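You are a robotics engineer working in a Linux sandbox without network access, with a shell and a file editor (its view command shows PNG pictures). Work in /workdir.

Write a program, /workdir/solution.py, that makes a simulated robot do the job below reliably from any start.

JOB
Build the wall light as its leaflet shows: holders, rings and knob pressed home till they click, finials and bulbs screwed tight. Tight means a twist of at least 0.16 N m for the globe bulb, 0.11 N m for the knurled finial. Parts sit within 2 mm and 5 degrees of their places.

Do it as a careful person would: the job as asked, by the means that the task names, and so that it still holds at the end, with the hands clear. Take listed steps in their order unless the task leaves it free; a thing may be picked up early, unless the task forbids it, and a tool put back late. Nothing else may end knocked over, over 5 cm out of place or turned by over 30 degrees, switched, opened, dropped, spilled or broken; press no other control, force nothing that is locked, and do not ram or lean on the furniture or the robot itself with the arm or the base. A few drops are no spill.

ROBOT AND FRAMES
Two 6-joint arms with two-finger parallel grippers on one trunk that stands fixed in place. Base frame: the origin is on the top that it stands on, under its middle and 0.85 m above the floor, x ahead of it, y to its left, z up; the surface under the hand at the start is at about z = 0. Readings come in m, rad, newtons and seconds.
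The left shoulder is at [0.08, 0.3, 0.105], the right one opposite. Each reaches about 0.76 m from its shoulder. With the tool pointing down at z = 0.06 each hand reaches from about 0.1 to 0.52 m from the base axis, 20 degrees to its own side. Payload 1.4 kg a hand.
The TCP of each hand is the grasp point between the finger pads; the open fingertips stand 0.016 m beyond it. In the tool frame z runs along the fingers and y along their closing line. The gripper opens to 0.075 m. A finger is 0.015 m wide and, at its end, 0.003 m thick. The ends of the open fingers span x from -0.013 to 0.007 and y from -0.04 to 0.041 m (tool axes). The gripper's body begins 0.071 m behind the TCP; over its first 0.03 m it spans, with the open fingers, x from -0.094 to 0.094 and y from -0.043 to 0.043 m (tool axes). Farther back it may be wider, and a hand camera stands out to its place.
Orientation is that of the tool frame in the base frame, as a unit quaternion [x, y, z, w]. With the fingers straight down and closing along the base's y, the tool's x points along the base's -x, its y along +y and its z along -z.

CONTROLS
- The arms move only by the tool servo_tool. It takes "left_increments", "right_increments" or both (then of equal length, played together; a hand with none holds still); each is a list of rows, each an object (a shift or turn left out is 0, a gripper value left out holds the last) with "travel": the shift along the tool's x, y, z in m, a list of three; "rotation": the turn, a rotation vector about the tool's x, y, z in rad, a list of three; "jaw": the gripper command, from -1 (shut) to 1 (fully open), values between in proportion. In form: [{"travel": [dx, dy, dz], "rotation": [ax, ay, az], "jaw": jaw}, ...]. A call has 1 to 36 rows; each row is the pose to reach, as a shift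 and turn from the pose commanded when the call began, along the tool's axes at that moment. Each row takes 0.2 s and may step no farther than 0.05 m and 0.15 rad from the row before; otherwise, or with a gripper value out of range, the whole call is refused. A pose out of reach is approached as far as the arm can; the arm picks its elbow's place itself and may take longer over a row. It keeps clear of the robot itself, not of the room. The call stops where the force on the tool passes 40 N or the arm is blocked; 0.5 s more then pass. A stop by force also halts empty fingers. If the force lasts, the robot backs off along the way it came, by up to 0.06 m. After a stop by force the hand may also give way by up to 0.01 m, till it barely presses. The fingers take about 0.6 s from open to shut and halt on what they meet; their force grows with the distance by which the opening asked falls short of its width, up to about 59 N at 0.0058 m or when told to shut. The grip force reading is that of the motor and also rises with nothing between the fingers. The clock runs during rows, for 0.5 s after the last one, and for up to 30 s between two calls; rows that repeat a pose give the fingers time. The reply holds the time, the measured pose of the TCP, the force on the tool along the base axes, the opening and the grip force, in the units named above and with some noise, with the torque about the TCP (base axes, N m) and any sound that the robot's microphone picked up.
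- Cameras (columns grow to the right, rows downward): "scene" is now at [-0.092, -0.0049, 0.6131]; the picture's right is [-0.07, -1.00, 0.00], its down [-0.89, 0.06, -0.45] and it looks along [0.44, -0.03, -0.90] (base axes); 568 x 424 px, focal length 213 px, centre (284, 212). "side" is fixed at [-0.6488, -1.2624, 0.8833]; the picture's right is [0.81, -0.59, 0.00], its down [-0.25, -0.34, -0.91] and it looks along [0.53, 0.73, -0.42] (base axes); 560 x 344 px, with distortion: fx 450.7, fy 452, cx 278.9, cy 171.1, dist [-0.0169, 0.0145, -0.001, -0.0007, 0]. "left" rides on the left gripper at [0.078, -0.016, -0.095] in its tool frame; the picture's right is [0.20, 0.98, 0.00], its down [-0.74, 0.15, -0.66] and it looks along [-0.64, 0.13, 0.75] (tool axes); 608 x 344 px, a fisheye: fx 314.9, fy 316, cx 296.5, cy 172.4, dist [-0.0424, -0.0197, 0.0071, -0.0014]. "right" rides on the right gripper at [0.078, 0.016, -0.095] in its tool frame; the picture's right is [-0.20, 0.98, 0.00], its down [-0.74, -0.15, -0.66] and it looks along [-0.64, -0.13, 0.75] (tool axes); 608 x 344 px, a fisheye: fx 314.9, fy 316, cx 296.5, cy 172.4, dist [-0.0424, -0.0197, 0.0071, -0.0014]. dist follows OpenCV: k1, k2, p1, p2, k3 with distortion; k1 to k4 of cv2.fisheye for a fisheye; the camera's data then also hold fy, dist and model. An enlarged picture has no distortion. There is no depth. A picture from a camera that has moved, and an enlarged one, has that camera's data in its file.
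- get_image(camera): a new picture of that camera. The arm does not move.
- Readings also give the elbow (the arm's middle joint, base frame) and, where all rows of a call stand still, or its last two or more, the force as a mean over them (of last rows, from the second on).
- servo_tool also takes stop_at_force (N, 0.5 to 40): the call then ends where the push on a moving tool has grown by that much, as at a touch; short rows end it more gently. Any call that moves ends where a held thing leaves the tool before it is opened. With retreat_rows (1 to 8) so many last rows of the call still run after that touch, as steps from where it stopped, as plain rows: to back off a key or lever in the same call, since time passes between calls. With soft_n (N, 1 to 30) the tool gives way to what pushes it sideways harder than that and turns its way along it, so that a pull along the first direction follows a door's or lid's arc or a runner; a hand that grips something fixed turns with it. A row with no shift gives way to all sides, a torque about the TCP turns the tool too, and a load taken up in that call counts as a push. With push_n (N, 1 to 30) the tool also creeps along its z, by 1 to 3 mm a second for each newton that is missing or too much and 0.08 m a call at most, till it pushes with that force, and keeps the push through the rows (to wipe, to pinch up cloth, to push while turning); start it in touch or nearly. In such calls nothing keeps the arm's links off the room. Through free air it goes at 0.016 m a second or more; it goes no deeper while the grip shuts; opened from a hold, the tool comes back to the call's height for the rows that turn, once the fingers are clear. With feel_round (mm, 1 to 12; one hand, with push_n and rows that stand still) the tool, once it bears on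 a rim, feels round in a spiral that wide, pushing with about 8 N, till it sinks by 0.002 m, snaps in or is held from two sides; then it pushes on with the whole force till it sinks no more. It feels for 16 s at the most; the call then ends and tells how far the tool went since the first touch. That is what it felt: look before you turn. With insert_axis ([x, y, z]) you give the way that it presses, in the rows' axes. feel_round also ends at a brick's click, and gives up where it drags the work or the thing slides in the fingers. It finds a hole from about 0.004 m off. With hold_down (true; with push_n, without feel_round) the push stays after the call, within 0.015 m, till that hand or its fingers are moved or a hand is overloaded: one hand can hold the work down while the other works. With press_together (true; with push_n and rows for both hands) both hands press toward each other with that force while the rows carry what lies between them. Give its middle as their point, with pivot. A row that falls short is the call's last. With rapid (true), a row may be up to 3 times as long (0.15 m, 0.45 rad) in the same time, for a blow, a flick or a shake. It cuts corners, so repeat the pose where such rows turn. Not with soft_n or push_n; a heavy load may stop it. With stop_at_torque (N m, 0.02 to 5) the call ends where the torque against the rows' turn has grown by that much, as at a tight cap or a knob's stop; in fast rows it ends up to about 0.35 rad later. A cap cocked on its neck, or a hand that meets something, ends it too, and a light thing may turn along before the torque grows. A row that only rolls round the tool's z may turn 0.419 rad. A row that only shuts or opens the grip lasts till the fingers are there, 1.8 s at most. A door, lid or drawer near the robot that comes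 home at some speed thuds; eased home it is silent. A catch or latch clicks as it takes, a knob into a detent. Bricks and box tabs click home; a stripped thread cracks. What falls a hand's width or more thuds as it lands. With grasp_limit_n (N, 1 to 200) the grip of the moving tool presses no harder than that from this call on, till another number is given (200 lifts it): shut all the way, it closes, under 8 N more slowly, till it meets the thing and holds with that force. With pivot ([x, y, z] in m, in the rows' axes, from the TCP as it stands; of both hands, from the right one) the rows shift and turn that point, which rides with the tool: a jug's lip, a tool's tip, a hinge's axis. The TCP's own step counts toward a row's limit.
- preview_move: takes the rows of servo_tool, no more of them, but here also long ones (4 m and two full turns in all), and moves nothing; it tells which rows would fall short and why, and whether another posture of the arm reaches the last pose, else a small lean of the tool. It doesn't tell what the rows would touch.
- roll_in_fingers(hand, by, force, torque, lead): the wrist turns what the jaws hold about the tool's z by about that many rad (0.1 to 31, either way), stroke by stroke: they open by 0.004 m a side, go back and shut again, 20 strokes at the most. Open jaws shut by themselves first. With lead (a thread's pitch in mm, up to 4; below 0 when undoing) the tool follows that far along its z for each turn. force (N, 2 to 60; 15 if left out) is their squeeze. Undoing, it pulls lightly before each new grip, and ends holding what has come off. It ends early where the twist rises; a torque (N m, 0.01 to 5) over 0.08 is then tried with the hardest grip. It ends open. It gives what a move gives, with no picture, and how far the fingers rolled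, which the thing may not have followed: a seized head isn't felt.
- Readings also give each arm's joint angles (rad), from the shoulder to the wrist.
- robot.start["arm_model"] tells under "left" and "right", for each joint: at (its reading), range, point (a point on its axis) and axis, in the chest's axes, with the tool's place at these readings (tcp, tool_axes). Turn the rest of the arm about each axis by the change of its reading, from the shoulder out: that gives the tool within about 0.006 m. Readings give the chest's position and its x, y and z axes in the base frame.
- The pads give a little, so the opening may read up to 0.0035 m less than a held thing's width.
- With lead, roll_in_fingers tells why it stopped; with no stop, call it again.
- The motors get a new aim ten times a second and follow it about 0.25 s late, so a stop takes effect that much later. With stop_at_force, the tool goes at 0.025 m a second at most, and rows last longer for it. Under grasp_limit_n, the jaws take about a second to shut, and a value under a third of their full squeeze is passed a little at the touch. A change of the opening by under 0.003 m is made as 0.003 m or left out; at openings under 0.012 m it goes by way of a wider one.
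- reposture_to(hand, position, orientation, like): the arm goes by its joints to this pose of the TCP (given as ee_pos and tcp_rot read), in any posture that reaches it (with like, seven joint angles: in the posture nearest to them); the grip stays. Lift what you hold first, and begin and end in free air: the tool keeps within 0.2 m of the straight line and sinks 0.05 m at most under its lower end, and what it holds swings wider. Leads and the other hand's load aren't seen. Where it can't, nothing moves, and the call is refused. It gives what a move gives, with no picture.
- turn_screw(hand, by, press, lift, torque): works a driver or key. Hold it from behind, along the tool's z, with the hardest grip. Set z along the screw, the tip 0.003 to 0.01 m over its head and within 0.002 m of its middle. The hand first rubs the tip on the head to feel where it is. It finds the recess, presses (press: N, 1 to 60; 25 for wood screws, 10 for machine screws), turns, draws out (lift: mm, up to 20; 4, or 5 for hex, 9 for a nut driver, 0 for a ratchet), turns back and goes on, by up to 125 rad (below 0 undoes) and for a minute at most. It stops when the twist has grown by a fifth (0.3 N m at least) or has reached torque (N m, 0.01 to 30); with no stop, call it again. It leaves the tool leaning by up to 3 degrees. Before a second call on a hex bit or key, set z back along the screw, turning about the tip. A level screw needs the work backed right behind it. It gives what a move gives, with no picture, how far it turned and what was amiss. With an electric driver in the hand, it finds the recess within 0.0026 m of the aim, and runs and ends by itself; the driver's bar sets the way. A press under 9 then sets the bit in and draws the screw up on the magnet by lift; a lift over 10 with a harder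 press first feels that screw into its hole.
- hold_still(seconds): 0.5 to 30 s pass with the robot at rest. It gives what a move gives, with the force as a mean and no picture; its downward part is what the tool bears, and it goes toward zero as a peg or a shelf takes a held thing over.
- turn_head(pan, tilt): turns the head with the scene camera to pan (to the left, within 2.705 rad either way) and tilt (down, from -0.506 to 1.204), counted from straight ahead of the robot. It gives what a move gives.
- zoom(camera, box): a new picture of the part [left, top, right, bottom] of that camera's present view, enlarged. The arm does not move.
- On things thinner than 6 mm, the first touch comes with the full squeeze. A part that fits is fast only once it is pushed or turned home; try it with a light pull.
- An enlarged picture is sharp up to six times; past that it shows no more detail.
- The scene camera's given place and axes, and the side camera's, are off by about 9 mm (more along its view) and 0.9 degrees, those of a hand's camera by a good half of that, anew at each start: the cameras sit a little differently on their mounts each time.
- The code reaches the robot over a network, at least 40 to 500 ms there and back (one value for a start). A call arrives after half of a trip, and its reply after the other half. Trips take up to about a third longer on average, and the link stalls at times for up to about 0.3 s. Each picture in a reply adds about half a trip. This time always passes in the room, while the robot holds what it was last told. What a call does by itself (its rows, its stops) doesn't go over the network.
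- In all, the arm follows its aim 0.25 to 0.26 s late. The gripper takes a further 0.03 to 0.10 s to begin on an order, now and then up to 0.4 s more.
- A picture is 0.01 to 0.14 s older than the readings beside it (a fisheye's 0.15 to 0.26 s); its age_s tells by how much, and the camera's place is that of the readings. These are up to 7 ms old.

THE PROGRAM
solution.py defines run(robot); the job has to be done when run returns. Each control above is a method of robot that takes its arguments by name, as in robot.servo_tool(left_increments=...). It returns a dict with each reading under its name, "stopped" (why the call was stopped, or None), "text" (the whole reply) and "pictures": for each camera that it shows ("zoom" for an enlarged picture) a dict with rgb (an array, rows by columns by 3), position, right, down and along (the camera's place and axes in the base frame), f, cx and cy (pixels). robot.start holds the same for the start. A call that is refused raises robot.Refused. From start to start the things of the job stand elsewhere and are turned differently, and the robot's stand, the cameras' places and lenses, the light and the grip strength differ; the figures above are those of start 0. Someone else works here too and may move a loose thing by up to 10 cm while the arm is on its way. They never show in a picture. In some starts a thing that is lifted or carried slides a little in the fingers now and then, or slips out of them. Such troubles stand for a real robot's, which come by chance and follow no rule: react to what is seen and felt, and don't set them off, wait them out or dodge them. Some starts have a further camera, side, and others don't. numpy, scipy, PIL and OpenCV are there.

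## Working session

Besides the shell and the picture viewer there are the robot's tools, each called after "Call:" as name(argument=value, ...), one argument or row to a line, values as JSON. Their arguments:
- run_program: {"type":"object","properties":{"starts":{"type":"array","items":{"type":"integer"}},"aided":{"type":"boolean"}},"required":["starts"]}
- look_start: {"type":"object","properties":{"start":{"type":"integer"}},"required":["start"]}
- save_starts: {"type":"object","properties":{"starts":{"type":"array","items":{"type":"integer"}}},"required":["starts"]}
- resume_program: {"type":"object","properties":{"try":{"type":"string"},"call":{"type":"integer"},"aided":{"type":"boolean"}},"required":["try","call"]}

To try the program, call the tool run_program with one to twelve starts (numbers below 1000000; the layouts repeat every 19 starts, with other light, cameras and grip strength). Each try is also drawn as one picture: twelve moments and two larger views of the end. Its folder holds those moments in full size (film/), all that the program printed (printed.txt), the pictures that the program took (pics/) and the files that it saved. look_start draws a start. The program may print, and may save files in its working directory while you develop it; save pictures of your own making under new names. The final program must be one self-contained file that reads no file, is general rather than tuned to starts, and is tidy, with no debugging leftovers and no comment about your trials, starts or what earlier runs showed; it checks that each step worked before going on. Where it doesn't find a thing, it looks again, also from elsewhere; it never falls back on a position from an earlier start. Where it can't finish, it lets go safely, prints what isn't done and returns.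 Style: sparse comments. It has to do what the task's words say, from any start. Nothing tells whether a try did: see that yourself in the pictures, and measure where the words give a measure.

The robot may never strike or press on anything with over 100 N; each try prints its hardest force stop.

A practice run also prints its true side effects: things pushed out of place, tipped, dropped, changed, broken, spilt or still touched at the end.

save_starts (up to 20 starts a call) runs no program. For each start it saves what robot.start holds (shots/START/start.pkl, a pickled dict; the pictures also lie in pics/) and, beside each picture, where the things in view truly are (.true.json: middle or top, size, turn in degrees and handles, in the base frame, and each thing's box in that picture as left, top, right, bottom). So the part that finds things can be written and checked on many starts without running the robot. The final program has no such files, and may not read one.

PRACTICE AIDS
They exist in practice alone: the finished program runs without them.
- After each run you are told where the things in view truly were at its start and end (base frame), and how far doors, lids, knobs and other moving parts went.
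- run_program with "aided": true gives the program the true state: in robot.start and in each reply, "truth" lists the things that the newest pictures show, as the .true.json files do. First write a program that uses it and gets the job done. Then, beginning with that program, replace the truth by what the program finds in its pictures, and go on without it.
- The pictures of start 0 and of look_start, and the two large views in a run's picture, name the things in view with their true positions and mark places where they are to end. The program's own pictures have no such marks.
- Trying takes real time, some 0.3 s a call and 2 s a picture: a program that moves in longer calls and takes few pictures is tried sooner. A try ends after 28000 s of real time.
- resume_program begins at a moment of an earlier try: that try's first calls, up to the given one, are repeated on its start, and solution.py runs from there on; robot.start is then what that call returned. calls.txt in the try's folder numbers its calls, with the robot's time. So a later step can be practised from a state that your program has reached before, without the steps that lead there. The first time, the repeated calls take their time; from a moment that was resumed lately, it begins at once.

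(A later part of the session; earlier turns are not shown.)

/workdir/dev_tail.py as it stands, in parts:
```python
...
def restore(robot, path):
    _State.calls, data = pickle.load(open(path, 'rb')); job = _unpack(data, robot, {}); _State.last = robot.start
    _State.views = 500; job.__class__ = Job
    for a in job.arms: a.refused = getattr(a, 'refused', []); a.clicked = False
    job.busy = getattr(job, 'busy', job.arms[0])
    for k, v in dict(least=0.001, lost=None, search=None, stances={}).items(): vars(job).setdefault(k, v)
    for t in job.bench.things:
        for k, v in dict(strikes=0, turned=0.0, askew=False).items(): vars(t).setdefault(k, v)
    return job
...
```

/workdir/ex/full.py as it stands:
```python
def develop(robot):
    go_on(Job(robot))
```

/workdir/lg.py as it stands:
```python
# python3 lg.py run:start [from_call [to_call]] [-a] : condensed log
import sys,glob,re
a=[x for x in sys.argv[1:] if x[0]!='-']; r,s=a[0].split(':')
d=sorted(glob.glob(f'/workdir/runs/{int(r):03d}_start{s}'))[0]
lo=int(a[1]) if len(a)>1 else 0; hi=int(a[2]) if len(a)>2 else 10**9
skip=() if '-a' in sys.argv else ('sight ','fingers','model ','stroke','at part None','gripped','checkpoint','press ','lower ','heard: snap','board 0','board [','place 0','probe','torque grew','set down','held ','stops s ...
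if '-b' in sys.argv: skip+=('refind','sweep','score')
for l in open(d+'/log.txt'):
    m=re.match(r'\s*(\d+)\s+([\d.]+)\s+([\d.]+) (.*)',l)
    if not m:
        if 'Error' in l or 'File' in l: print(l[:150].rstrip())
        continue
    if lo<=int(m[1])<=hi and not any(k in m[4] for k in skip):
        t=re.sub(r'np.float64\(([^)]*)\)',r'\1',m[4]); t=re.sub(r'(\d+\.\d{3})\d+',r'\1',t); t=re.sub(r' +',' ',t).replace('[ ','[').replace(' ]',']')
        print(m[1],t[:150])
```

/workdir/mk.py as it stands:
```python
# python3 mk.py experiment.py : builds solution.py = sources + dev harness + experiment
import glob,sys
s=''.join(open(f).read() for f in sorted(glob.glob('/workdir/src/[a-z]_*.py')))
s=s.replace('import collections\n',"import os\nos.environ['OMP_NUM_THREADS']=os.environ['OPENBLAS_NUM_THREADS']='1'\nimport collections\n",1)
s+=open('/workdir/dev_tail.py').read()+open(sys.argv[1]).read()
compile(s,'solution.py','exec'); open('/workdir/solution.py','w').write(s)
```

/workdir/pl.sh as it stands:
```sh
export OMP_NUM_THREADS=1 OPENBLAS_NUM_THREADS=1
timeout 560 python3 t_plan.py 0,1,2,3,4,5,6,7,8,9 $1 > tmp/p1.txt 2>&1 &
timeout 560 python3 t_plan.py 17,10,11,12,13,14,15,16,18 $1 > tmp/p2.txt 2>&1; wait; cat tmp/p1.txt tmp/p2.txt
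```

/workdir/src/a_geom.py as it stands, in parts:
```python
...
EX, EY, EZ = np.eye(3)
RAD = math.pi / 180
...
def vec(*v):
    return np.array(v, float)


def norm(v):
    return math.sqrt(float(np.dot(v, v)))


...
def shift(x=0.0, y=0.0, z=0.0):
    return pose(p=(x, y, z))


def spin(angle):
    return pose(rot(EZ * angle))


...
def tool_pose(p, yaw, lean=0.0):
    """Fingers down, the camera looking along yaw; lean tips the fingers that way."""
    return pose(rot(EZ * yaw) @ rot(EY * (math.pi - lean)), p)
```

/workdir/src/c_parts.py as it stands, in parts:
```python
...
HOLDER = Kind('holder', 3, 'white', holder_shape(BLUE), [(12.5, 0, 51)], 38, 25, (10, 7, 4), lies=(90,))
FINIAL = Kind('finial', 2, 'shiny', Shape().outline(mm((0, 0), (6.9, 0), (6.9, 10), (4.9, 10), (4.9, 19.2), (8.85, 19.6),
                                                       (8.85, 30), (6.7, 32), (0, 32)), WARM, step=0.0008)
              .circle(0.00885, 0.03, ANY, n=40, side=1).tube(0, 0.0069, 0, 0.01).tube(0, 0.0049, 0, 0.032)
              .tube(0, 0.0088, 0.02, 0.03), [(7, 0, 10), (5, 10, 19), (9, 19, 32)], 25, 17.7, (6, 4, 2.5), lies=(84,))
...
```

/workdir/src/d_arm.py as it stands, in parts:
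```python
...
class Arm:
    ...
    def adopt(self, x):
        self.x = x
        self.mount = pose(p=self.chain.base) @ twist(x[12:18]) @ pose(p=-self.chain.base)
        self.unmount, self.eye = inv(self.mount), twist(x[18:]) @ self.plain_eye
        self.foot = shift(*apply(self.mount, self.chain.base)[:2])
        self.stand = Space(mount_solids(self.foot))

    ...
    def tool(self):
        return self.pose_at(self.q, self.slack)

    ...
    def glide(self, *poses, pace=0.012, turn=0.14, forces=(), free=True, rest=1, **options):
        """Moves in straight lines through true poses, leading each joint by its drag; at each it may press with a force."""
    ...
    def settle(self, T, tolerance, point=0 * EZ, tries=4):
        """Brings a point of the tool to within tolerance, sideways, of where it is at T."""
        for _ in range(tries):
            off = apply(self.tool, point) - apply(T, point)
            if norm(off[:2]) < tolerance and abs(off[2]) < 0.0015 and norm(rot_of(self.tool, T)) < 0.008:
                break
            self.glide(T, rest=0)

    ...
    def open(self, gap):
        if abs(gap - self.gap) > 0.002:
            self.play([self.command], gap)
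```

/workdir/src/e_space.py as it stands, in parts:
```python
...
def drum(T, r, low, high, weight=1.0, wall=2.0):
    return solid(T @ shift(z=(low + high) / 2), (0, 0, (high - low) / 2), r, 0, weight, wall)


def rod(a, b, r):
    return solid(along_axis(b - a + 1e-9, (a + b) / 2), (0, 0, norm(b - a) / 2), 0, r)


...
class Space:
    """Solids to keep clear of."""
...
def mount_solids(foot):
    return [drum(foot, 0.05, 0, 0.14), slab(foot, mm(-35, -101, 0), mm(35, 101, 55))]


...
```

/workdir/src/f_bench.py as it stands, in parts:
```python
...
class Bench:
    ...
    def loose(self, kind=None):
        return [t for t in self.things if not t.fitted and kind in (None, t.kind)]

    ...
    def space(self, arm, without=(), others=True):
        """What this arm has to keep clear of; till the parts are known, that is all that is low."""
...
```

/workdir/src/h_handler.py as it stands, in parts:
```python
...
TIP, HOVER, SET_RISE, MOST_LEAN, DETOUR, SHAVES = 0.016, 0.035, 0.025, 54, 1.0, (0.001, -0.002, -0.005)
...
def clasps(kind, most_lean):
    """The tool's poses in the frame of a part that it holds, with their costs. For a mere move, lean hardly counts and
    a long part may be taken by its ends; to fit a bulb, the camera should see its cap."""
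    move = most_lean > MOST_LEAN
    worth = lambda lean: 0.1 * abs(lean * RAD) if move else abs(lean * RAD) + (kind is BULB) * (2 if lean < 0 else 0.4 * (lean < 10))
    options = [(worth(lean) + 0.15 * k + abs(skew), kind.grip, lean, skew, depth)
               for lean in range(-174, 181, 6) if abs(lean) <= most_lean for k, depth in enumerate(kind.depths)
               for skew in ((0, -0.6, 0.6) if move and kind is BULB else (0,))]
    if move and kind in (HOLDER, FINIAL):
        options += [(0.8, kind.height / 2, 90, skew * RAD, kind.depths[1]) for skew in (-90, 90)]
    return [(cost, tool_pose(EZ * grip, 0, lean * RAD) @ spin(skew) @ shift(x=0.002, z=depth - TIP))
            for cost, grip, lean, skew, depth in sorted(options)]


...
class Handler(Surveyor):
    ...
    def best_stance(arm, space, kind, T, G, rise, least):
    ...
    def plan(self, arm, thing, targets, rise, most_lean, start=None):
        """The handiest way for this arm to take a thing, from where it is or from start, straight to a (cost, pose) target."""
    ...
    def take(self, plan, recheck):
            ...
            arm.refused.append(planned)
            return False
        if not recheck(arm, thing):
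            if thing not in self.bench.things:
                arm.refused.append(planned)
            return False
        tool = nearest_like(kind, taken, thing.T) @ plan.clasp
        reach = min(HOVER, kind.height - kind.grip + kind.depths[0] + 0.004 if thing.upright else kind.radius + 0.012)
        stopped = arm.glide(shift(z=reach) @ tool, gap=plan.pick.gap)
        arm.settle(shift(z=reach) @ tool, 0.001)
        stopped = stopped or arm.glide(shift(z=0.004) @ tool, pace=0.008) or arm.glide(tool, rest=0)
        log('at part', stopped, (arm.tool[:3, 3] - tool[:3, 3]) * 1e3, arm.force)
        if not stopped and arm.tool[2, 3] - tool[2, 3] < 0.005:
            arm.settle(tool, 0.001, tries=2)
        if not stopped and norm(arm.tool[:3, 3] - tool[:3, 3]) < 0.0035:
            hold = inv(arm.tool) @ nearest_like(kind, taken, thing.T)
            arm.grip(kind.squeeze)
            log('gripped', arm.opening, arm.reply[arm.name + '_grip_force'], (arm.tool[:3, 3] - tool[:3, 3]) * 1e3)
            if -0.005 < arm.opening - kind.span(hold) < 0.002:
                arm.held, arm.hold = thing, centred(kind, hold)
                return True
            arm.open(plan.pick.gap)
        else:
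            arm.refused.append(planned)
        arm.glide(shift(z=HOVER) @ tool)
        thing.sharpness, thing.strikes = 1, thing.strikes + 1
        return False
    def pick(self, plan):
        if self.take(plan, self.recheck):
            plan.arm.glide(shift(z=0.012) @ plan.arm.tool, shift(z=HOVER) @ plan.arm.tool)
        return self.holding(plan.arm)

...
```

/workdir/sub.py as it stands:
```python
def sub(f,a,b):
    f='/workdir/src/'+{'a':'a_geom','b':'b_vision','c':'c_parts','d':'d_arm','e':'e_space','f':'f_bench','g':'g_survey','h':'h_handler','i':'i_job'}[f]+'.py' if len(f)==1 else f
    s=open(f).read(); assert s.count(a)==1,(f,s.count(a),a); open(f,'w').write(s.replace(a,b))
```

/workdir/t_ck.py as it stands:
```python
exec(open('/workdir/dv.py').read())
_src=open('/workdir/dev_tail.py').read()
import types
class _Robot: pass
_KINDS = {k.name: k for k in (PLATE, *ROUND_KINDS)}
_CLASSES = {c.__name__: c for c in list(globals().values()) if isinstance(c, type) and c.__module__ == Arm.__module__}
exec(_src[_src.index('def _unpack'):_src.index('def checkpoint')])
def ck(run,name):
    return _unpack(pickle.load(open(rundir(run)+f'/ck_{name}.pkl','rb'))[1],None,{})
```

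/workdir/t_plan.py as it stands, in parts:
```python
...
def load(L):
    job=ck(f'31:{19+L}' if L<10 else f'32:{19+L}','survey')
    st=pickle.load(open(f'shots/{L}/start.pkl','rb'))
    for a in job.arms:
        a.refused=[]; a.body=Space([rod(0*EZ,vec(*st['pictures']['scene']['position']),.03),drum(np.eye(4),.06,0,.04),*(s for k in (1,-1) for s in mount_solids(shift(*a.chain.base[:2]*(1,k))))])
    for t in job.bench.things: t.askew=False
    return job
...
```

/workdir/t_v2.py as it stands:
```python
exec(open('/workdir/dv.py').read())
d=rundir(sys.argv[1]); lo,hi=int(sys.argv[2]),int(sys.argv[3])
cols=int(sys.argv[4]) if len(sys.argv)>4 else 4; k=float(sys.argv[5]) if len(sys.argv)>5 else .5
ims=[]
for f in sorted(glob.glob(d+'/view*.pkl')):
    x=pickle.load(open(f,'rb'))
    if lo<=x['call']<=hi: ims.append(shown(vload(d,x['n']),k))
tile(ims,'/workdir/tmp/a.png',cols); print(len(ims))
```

```bash
cd /workdir; python3 lg.py 42:80 1005 1032 -a | cut -c1-150; grep -n "checkpoint ring2\|checkpoint bulb" runs/042_start78/log.txt | cut -c1-70; python3 lg.py 42:78 $(grep "checkpoint bulb0" runs/042_start78/log.txt | awk '{print $1}') 1088 -a | grep -v "stroke\|torque grew" | cut -c1-170
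```

```text
1005 board 0.68 622 [-0.29 0.74 0.85 5.39 2.23 -0.54]
1005 place 0.81 112 (array([0.08, 0.14, 0.22, -5.06, 0.55, 0.]), array([0.12, 0.51]))
1005 DONE bulb (0.08, 0.013) True
1005 == checkpoint bulb2 call 1005
1005 plan knob left direct cost 0.72 [180.89 689.07 7.22] lean 0 0.12 0.038 0.60 0.038 [314.3 326.65 31.5] 0.001
1007 refind knob [0.77, 0.78, 0.77] [-0.28 -0.46 1.75] [0. 0. 1.] True
1010 at part None [-0.58 -0.59 -1.85] [1.9 3.3 0.2]
1013 plan knob left direct cost 1.06 [180.61 688.61 8.97] lean 0 0.16 0.038 0.60 0.038 [314.3 326.65 31.5] 0.001
1015 refind knob [0.79, 0.8] [-0.92 0.67 -1.16] [0. 0. 1.] True
1020 at part None [-0.47 -1.39 -0.52] [0.5 -3.1 0.4]
1023 plan knob left direct cost 1.33 [179.69 689.28 7.81] lean 0 0.14 0.038 0.60 0.038 [314.3 326.65 31.5] 0.001
1025 refind knob [0.76, 0.77, 0.77] [1.34 -0.61 0.3] [0. 0.01 1.] True
1029 at part None [-0.49 -1.62 -0.42] [-0.9 -1.8 2.2]
1031 gripped 0.021 25.7 [0.12 -0.3 -1.83]
433: 842 1785.0 202.1 == checkpoint ring2 call 842
462: 921 1950.4 207.8 == checkpoint bulb0 call 921
499:1011 2159.8 216.4 == checkpoint bulb1 call 1011
535:1088 2341.0 224.8 == checkpoint bulb2 call 1088
921 board 0.68 462 [-0.13 -0.55 -0.1 -2.45 -2.5 2.41]
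921 place 0.88 140 (array([0.04, -0.3 , 0.52, 1.36, 2.77, -0.]), array([0.24, -0.4]))
921 DONE bulb (-0.08, 0.013) True
921 == checkpoint bulb0 call 921
921 plan bulb right direct cost 2.75 [417.89 -246.64 28.57] lean 54 0.89 0.064 0.62 0.064 [284.95 109.69 105.] 0.001
923 refind bulb [0.98, 0.98] [-0.72 -0.26 1.44] [-0.23 -0.91 0.35] True
925 refind bulb [0.97] [-0.04 1.9 0.] [-0.22 -0.91 0.36] True
929 at part None [-0.3 -0.25 0.36] [-0.5 0.3 1.5]
930 gripped 0.046 16.5 [0.46 -0.16 -0.48]
933 held bulb 0.88 [-2.12 0.01 -0.41 -6.33 18.24 8.72] 0.87 [-2.16 -0. -0.36 -6.55 20.95 9.01]
934 board 0.58 679 [1.25 0.41 0.47 -4.64 0.96 -4.78]
939 probe [0.19 -1.15 19.51] [1.01 1.65 15.99] 18.2 [-0.4 -0.4 2.2]
940 wiggle [11.2 7.7] [0.62 2.52 15.78] [-2.1 -2.5 2.]
943 probe [1.27 0.41 20.09] [1.31 1.14 16.55] 18.2 [0.8 0.3 1.3]
945 probe [0.39 0.87 20.62] [0.81 1.25 15.15] 18.2 [0.9 1.8 1.5]
946 wiggle [11.2 7.7] [0.63 1.36 14.02] [-0.8 -2.1 -1.9]
951 probe [-0.45 0.27 21.47] [-0.9 0.58 17.38] 18.2 [0.4 -0.9 1.7]
953 probe [-1.04 -0.84 20.9] [-1.08 0.13 17.15] 18.2 [0.4 0.1 2.]
955 probe [0.69 -1.15 20.8] [-0.08 0.27 16.65] 18.2 [1.3 -0.1 2.2]
958 held bulb 0.90 [-0.09 -0.13 0.05 0.26 20.34 -0.77] 0.89 [-0.11 -0.14 0.08 0.01 22.39 -0.45]
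959 board 0.57 661 [-1.76 -0.76 0.37 -2.38 -0.66 3.28]
964 probe [-0.21 0.17 22.02] [-0.03 0.4 11.65] 18.2 [-0.5 0.3 2.]
964 sweep -0.7 1.400
1009 release 0.06 0.057
1011 board 0.64 690 [0.41 -0.27 0.43 -2.45 0.95 2.6]
1011 place 0.75 97 (array([-0.1 , 0.26, -0.08, -3.62, -1.61, 0.]), array([-0.21, 0.52]))
1011 DONE bulb (0.0, 0.013) True
1011 == checkpoint bulb1 call 1011
1011 plan bulb right direct cost 3.50 [419.43 -159.87 28.82] lean -24 0.77 0.058 0.31 0.064 [334.65 47.08 105.] 0.001
1013 refind bulb [0.97, 0.98] [3.66 -2.52 0.62] [-0.57 -0.75 0.34] True
1015 refind bulb [0.69] [-0.88 1.58 -0.88] [-0.57 -0.75 0.34] False
1018 at part None [-0.85 -0.32 -1.47] [0.2 -0.2 2.3]
1019 gripped 0.046 15.3 [-0.82 -0.24 -1.5]
1022 held bulb 0.97 [-1.09 -0.15 -0.09 -0.02 -0.02 -0.01] 1.00 [-1.12 -0.15 -0.07 -0.02 -0.02 -0.01]
1023 board 0.65 370 [-0.44 0.79 -0.3 1. -1.08 2.3]
1028 probe [0.61 0.18 20.68] [1.2 0.14 11.6] 18.2 [0.7 2.2 1.1]
1028 sweep -0.1 0.300
1043 release 0.06 0.058
1045 board 0.72 408 [-0.28 0. -0.62 0.84 1.07 -1.19]
1045 place 0.98 118 (array([0.08, 0.08, 9.29, -1.23, 2.29, -0.]), array([0.24, 0.17]))
1045 FAILED bulb (0.08, 0.013) False
1045 retake left [334.8 48.15 114.29]
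1049 board 0.62 327 [1.03 1.67 0.04 -0.68 5.62 1.11]
1049 place 0.94 135 (array([-0.37, -0.08, 8.73, -0.76, 0.12, 0.]), array([-0.36, -0.03]))
1054 at part None [0.16 0.62 -0.23] [4.2 -3.7 2.1]
1055 gripped 0.046 15.9 [-0.13 -0.51 -0.33]
1055 sweep -1.700 1.500
1086 release 0.06 0.057
1088 board 0.55 286 [-0.17 -1.42 0.04 -1.9 5.32 -2.63]
1088 place 0.91 129 (array([-0.24, -0.03, 0.76, -0.48, -1.77, 0.]), array([-0.37, -0.]))
1088 DONE bulb (0.08, 0.013) True
1088 == checkpoint bulb2 call 1088
1088 plan knob left direct cost 2.02 [118.18 327.83 9.04] lean -24 1.20 0.028 0.26 0.038 [250.08 81.15 31.5] 0.001
```

```bash
cd /workdir; cat > tmp/e5.py <<'E'
exec(open('sub.py').read())
sub('h','''            arm.settle(tool, 0.001, tries=2)
        if not stopped and norm(arm.tool[:3, 3] - tool[:3, 3]) < 0.0035:
''','''            arm.settle(tool, 0.001, tries=2)
            for _ in range(4):
                if miss() > 0.003:
                    arm.glide(tool)
        if not stopped and miss() < 0.0035:
''')
sub('h','''        stopped = arm.glide(shift(z=reach) @ tool, gap=plan.pick.gap)
''','''        miss = lambda: norm(arm.tool[:3, 3] - tool[:3, 3])
        stopped = arm.glide(shift(z=reach) @ tool, gap=plan.pick.gap)
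''')
E
python3 tmp/e5.py
sed -i "s/job=ck(f'31:{19+L}' if L<10 else f'32:{19+L}','survey')/job=ck(f'37:{57+L}' if 0<L<13 else f'42:{57+L if L else 76}','survey')/; s/        a.refused=\[\]; a.body/        a.adopt(a.x); a.refused=[]; a.body/" t_plan.py
sed -i "s/for a in job.arms: a.refused = getattr(a, 'refused', \[\]); a.clicked = False/for a in job.arms: a.refused = getattr(a, 'refused', []); a.clicked = False; a.adopt(a.x)/" dev_tail.py
bash pl.sh holder,knob,finial
```

```text
L0 19s hol l84:3.7 r-48:2.4 r0:0.1 | hol l-90:4.4 l54:2.3 r0:0.0 | fin l-42:2.7 r0:0.1
L1 14s hol l-90:3.7 l-48:2.2 l0:0.0 | hol l90:4.3 l54:2.3 l0:0.0
L2 14s hol l84:3.8 l54:2.3 l0:0.0 | hol l90:4.1 l54:2.4 l0:0.1
L3 18s hol l-96:3.7 l-42:2.3 l0:0.0 | hol l-108:3.8 l-42:2.3 l0:0.0 | fin l-78:4.3 l-36:2.3 l0:0.0
L4 11s fin l-84:4.6 l-42:2.3 l0:0.0
L5 17s hol l84:3.8 l54:2.3 l0:0.0 | kno l36:2.2
L6 18s hol l-90:3.6 l-48:2.2 l0:0.0 | hol l90:3.8 l-48:2.4 l0:0.0 | fin l-90:4.5 l-42:2.2 l0:0.0
L7 20s hol l84:3.7 l-48:2.4 l0:0.0 | fin l-84:3.6 l-42:2.3 l0:0.0 | fin l90:4.0 l54:2.3 l0:0.0
L8 21s hol l84:3.8 l-48:2.4 l0:0.0 | fin l-72:3.8 l-42:2.3 l0:0.1 | fin l84:4.2 l-42:2.5 l0:0.1
L9 8s 
L17 21s hol l60:4.3(-2) l0:0.0 | fin l-84:3.5 l-36:2.3 l0:0.0 | fin l-84:4.1 l-36:2.3 l0:0.0
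L10 18s fin l84:4.1 l-42:2.5 l0:0.1 | fin l-78:7.3(-5) l-42:2.4 l0:0.1 | kno l-24:2.7
L11 10s hol l84:3.8 l-48:2.4 l0:0.0
L12 9s hol l84:4.3 l54:2.3 l0:0.0
L13 24s hol l84:3.8 l54:2.4 l0:0.0 | hol l-102:3.9 l-48:2.3 l0:0.0 | fin l-78:4.0 l-42:2.3 l0:0.0
L14 14s fin l90:5.6 l-48:2.4 l0:0.0
L15 21s hol r-72:4.8 l54:2.3 l0:0.0 | hol l90:5.1 l-42:2.8 l0:0.1
L16 7s kno l-24:2.9
L18 17s hol l84:3.8 l-48:2.4 l0:0.0 | fin l72:4.3 l54:2.3 l0:0.0
```

```bash
cd /workdir; grep -h " plan " runs/03[47]_*/log.txt runs/042_*/log.txt /dev/null -H | grep -E -- "-0.00[25]$|no plan" | sed 's/runs.//; s/log.txt//; s/  */ /g' | cut -c1-190 | grep -v "start78\|start81.* knob\|start62.* knob"; python3 lg.py 37:67 0 100 | grep -E "score" ; ls runs/037_start67/view* | wc -l
```

```text
034_start48/: 458 837.2 74.0 no plan finial [array([304.99, 438.57, 7.95])]
034_start48/: 460 841.6 78.3 plan finial left cost 9.44 [304.56 438.39 9.91] lean -66 3.69 0.022 0.08 0.034 [160. 587.28 9.57] -0.005
034_start48/: 467 854.9 82.6 plan finial left direct cost 6.93 [305.35 439.57 11.36] lean -36 3.92 0.022 1.19 0.034 [350.59 247.04 69. ] -0.005
034_start48/: 491 884.3 84.9 no plan finial [array([304.64, 438.16, 8.33])]
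034_start48/: 493 889.7 86.4 no plan finial [array([304.41, 438.16, 10.05])]
034_start48/: 502 900.5 90.6 plan finial left cost 6.90 [322.6 444.51 9.93] lean 66 1.87 0.034 0.32 0.034 [160. 587.28 9.57] -0.002
034_start48/: 504 907.6 94.8 plan finial left cost 7.39 [304.48 438.59 9.28] lean -84 3.48 0.022 0.01 0.034 [160. 587.28 9.57] -0.005
034_start48/: 511 921.7 98.9 plan finial left cost 8.34 [305.3 439.42 10.34] lean -54 3.39 0.022 0.21 0.034 [160. 587.28 9.57] -0.005
034_start48/: 523 939.8 103.3 plan finial left cost 9.02 [306.27 439.01 11.15] lean -72 3.30 0.022 0.04 0.034 [160. 587.28 9.57] -0.005
034_start55/: 190 415.6 63.6 plan holder left cost 7.02 [133.17 283.38 12.68] lean -102 3.09 0.030 0.04 0.041 [320. 371.71 17.5 ] -0.002
037_start58/: 995 2171.3 214.5 plan bulb left cost 5.31 [436.05 -11.52 30.95] lean -96 2.36 0.064 0.23 0.064 [240. 65.77 28.9 ] -0.002
037_start67/: 330 764.0 131.0 plan finial left cost 5.81 [288.24 442.93 8.81] lean -42 3.91 0.022 0.48 0.034 [140. 592.19 25. ] -0.005
037_start67/: 342 789.9 138.0 plan finial left cost 8.31 [289.83 443.37 9.16] lean -84 3.48 0.022 0.01 0.034 [140. 592.19 9.58] -0.005
037_start68/: 887 2275.0 220.1 no plan bulb [array([454.01, 48.21, 24.04])]
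037_start68/: 892 2297.5 226.4 no plan bulb [array([454.56, 49.41, 23.36])]
042_start71/: 376 966.1 132.2 plan finial left cost 7.04 [352.11 677.07 10.42] lean 90 1.95 0.038 0.15 0.048 [240. 521.79 14.52] -0.002
042_start74/: 219 486.0 117.6 plan holder left cost 4.33 [146.6 278.14 12.61] lean 60 2.17 0.031 0.75 0.041 [180. 9.73 25.5 ] -0.002
042_start74/: 222 501.2 127.5 plan holder left cost 6.67 [146.6 278.14 12.61] lean -90 2.54 0.031 0.09 0.041 [360. 209.73 12.5 ] -0.002
042_start77/: 881 1862.0 220.4 plan bulb left cost 5.59 [432.79 -27.67 29.54] lean -90 2.16 0.054 0.12 0.064 [240. 51.74 28.95] -0.002
042_start79/: 222 503.8 116.5 plan holder left cost 7.35 [321.76 499.17 31.47] lean -126 1.44 0.041 1.80 0.041 [140. 558.14 12.5 ] -0.002
82  bulb [430.1 106.3 30.7] axis [-0.91 0.26 0.33] score 0.92 sharp 1548 
82  bulb [397.6 -89.1 57.] axis [-0.01 -0. 1.] score 0.89 sharp 1520 
82  bulb [397.2 -5.4 57.3] axis [-0.01 0. 1.] score 0.92 sharp 1537 
82  finial [288.2 442.9 8.8] axis [-0.97 -0.22 0.13] score 0.68 sharp 1711 
82  finial [252.1 638.8 13.1] axis [0.45 0.89 0.09] score 0.79 sharp 1859 
82  holder [179.4 636.3 12.8] axis [0.02 -1. -0.03] score 0.97 sharp 1472 
82  holder [150. 460.6 14.3] axis [0.59 0.81 -0.] score 1.00 sharp 2107 
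82  holder [126.6 534.9 14.3] axis [-0.59 0.81 -0.] score 1.00 sharp 1974 
82  knob [233.9 519.4 14.2] axis [0. -0. 1.] score 0.98 sharp 1700 
82  plate [410.2 593.9 13.1] axis [-0. 0. 1.] score 0.96 sharp 1738 
82  ring [329.5 68.3 10.9] axis [-0. -0. 1.] score 0.98 sharp 1720 
82  ring [322.1 -81.8 11.7] axis [-0. -0. 1.] score 0.74 sharp 1606 
82  ring [322.4 -1.8 11.2] axis [-0. -0. 1.] score 0.99 sharp 1622 
82  rosette [309.9 509.3 8.4] axis [0. 0. 1.] score 0.97 sharp 1490 
82  rosette [325.1 682.2 9.8] axis [0. -0. 1.] score 0.95 sharp 1963 
82  rosette [307.9 586.2 10.6] axis [-0. -0. 1.] score 0.97 sharp 1963 
82  shade [242. 78.1 10.8] axis [-0. -0. 1.] score 0.96 sharp 1831 
82  shade [261.1 -8.9 11.] axis [-0. -0. 1.] score 0.67 sharp 1695 
82  shade [242.8 -98.3 9.9] axis [-0. -0. 1.] score 0.86 sharp 1689 
158
```

```bash
cd /workdir; python3 lg.py 37:67 330 360 -a | cut -c1-170; python3 t_v2.py 37:67 330 346 4 0.7
```

```text
330 board 0.68 356 [0.56 0.04 -0.39 2.62 -2.16 4.6]
330 place 0.69 115 [0.26 0.29 -0.17 -6.44 -6.29 -0.]
330 DONE finial (-0.04, 0.013) True
330 == checkpoint finial0 call 330
330 plan finial left cost 5.81 [288.24 442.93 8.81] lean -42 3.91 0.022 0.48 0.034 [140. 592.19 25.] -0.005
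332 refind finial [0.83, 0.79] [-0.71 -0.68 1.25] [-0.96 -0.21 0.18] True
335 refind finial [0.7] [2.3 1.12 -0.89] [-0.97 -0.21 0.09] True
339 at part None [3.7 4.98 4.5] [-3.1 1.6 3.3]
342 plan finial left cost 8.31 [289.83 443.37 9.16] lean -84 3.48 0.022 0.01 0.034 [140. 592.19 9.58] -0.005
344 refind finial [0.76, 0.76] [-1.59 1.49 0.24] [-0.97 -0.21 0.11] True
346 refind finial [0.82] [0.52 0.48 0.31] [-0.97 -0.2 0.11] True
352 at part None [-0.81 -0.34 -0.06] [-0.4 -1.4 0.4]
353 gripped 0.016 25.8 [-0.73 -0.35 -0.16]
356 held finial 0.86 [-0.06 -0.09 -0.25 -0.89 -8.04 -8.59] 0.86 [-0.05 -0.09 -0.26 -0.89 -7.9 -8.62]
359 set down [-0.18 0.9 0.44] [-0.1 0.2 2.3]
360 release 0.029 0.029
5
```

View /workdir/tmp/a.png

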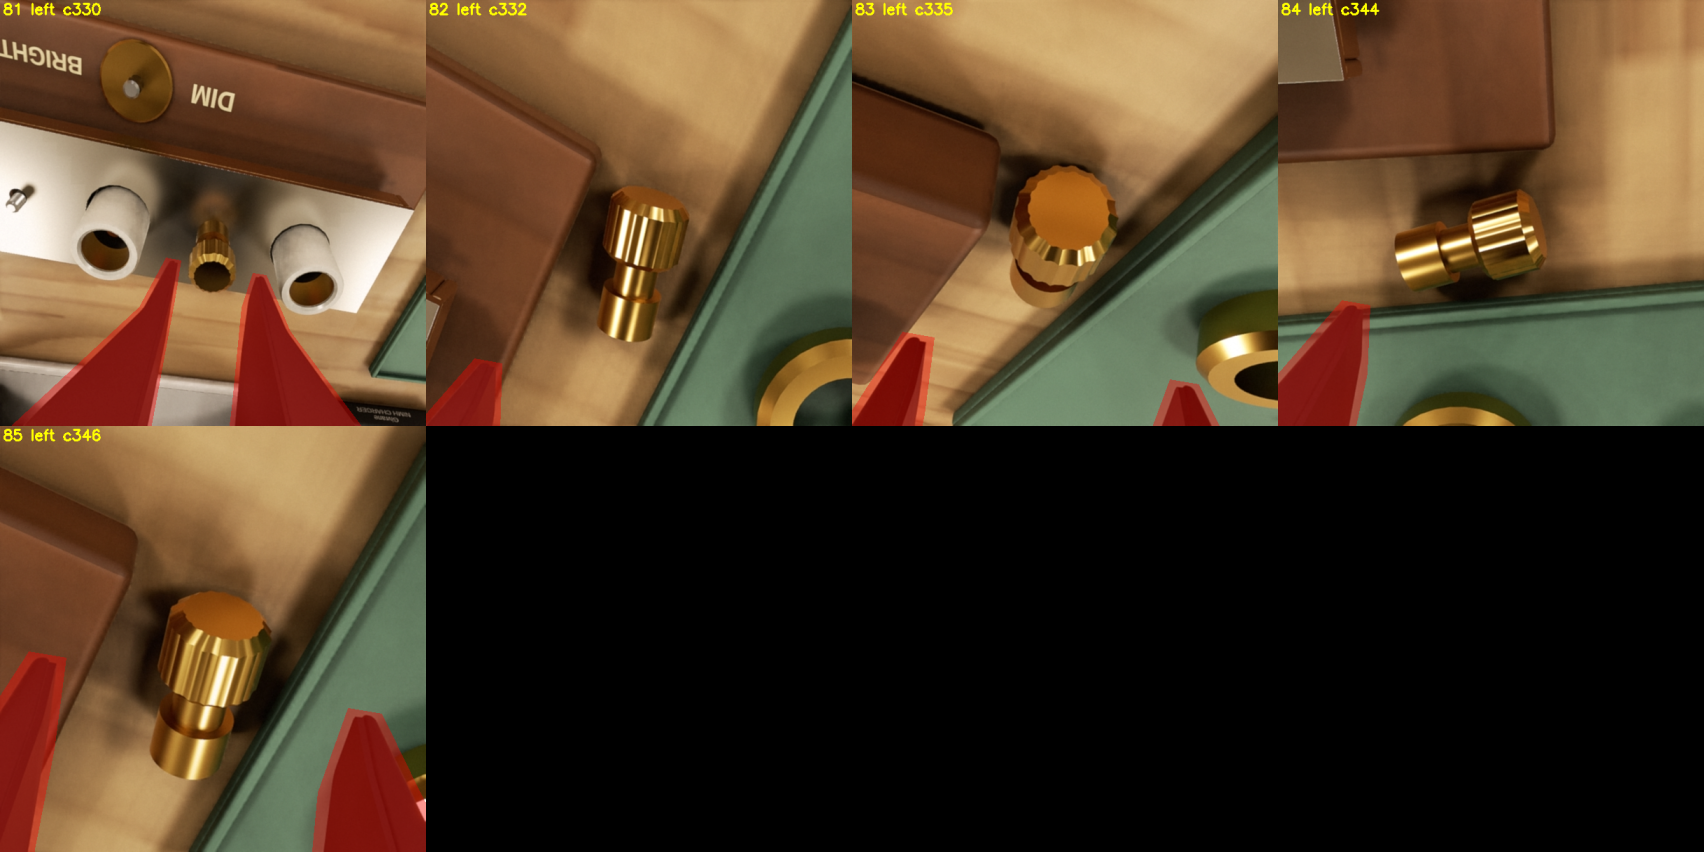

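```bash
cd /workdir; cat > t_lane.py <<'E'
import sys; sys.argv=['x']
exec(open('/workdir/t_plan.py').read())
for r,n in (('37:67','finial0'),('34:48','finial0'),('42:71','finial0'),('42:74','holder1')):
    job=ck(r,n); st=pickle.load(open(f'shots/10/start.pkl','rb'))
    for a in job.arms:
        a.adopt(a.x); a.refused=[]; a.body=Space([rod(0*EZ,vec(*st['pictures']['scene']['position']),.03),drum(np.eye(4),.06,0,.04),*(s for k in (1,-1) for s in mount_solids(shift(*a.chain.base[:2]*(1,k))))])
    kind=FINIAL if 'fin' in n else HOLDER
    t=job.bench.loose(kind)[0]; arm=job.arms[0]; sp=job.bench.space(arm,[t],others=False); print(r,t.centre)
    for skew in (-90,90):
        for depth in (.004,.001):
            o=[]
            for x in (-.003,.002,.007):
                G=tool_pose(EZ*kind.height/2,0,90*RAD)@spin(skew*RAD)@shift(x=x,z=depth-TIP)
                s=job.best_stance(arm,sp,kind,t.T,G,HOVER,-.008); o.append(s and '%.2f/%.0f'%(s.cost,s.gap*1e3))
            print('end',skew,depth,o)
    for lean in (-84,84):
        for depth in (.004,.0025,.001):
            o=[]
            for x in (-.003,.002,.007):
                G=tool_pose(EZ*kind.grip,0,lean*RAD)@shift(x=x,z=depth-TIP)
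                s=job.best_stance(arm,sp,kind,t.T,G,HOVER,-.008); o.append(s and '%.2f/%.0f'%(s.cost,s.gap*1e3))
            print('side',lean,depth,o)
E
python3 t_lane.py
```

```text
37:67 [0.2882 0.4429 0.0088]
end -90 0.004 ['2.02/48', '3.61/38', '3.28/48']
end -90 0.001 ['1.46/48', '3.38/48', '2.46/38']
end 90 0.004 ['3.37/38', '3.76/48', '3.61/38']
end 90 0.001 ['2.87/38', '3.00/48', '1.89/38']
side -84 0.004 ['4.36/28', '4.08/22', '3.39/22']
side -84 0.0025 ['3.77/24', '3.68/24', '2.71/22']
side -84 0.001 ['3.76/24', '3.00/22', '2.49/22']
side 84 0.004 [None, None, None]
side 84 0.0025 [None, None, None]
side 84 0.001 [None, None, None]
34:48 [0.305  0.4386 0.008 ]
end -90 0.004 ['1.99/48', '3.89/38', '3.31/42']
end -90 0.001 ['1.45/48', '4.22/42', '2.93/38']
end 90 0.004 ['3.64/38', '3.76/42', '3.90/38']
end 90 0.001 ['2.85/38', '2.80/48', '2.00/48']
side -84 0.004 ['4.13/24', '4.38/24', '4.33/22']
side -84 0.0025 ['4.13/24', '4.17/24', '3.33/22']
side -84 0.001 ['4.02/24', '3.49/22', '3.33/22']
side 84 0.004 [None, None, None]
side 84 0.0025 [None, None, None]
side 84 0.001 [None, None, None]
42:71 [0.3522 0.6783 0.0096]
end -90 0.004 ['2.12/38', '2.11/38', '2.10/42']
end -90 0.001 ['1.76/38', '1.86/38', '1.72/38']
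end 90 0.004 [None, None, None]
end 90 0.001 [None, None, None]
side -84 0.004 [None, None, None]
side -84 0.0025 [None, None, None]
side -84 0.001 [None, None, None]
side 84 0.004 [None, None, None]
side 84 0.0025 [None, None, None]
side 84 0.001 [None, None, None]
42:74 [0.1466 0.2781 0.0126]
end -90 0.004 [None, None, None]
end -90 0.001 [None, None, None]
end 90 0.004 ['5.04/67', '4.00/67', '4.52/67']
end 90 0.001 ['3.31/67', '3.50/67', '4.14/67']
side -84 0.004 ['2.69/31', '2.65/30', '3.22/30']
side -84 0.0025 ['2.49/31', '2.33/31', '2.06/31']
side -84 0.001 ['2.31/31', '2.16/31', '1.92/31']
side 84 0.004 ['2.97/30', '2.43/30', '2.53/31']
side 84 0.0025 ['1.89/31', '2.15/31', '2.33/31']
side 84 0.001 ['1.73/31', '1.98/31', '2.15/31']
```

```bash
cd /workdir; cat > tmp/e6.py <<'E'
exec(open('sub.py').read())
sub('h','''    options = [(worth(lean) + 0.15 * k + abs(skew), kind.grip, lean, skew, depth)
''','''    options = [(worth(lean) + 0.15 * k + abs(skew), kind.grip, lean, skew, 0, depth)
''')
sub('h','''        options += [(0.8, kind.height / 2, 90, skew * RAD, kind.depths[1]) for skew in (-90, 90)]
    return [(cost, tool_pose(EZ * grip, 0, lean * RAD) @ spin(skew) @ shift(x=0.002, z=depth - TIP))
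            for cost, grip, lean, skew, depth in sorted(options)]
''','''        options += [(0.8 + 0.2 * k + 40 * abs(aside), kind.height / 2, 90, skew * RAD, aside, depth)
                    for skew in (-90, 90) for aside in (0, -0.005, 0.005) for k, depth in enumerate(kind.depths[1:])]
    return [(cost, tool_pose(EZ * grip, 0, lean * RAD) @ spin(skew) @ shift(x=0.002 + aside, z=depth - TIP))
            for cost, grip, lean, skew, aside, depth in sorted(options)]
''')
E
python3 tmp/e6.py; export OMP_NUM_THREADS=1; python3 t_plan.py 10,14,17 finial,holder; python3 mk.py ex/full.py; df -h /workdir | tail -1; du -sh runs
```

```text
L10 21s fin l84:4.1 l-42:2.5 l0:0.1 | fin l90:6.7(-2) l-42:2.4 l0:0.1
L14 13s fin l90:5.6 l-48:2.4 l0:0.0
L17 26s hol l60:4.3(-2) l0:0.0 | fin l-84:3.5 l-36:2.3 l0:0.0 | fin l-84:4.1 l-36:2.3 l0:0.0
/dev/vda        252G  6.7G   75G   9% /
5.2G	runs
```

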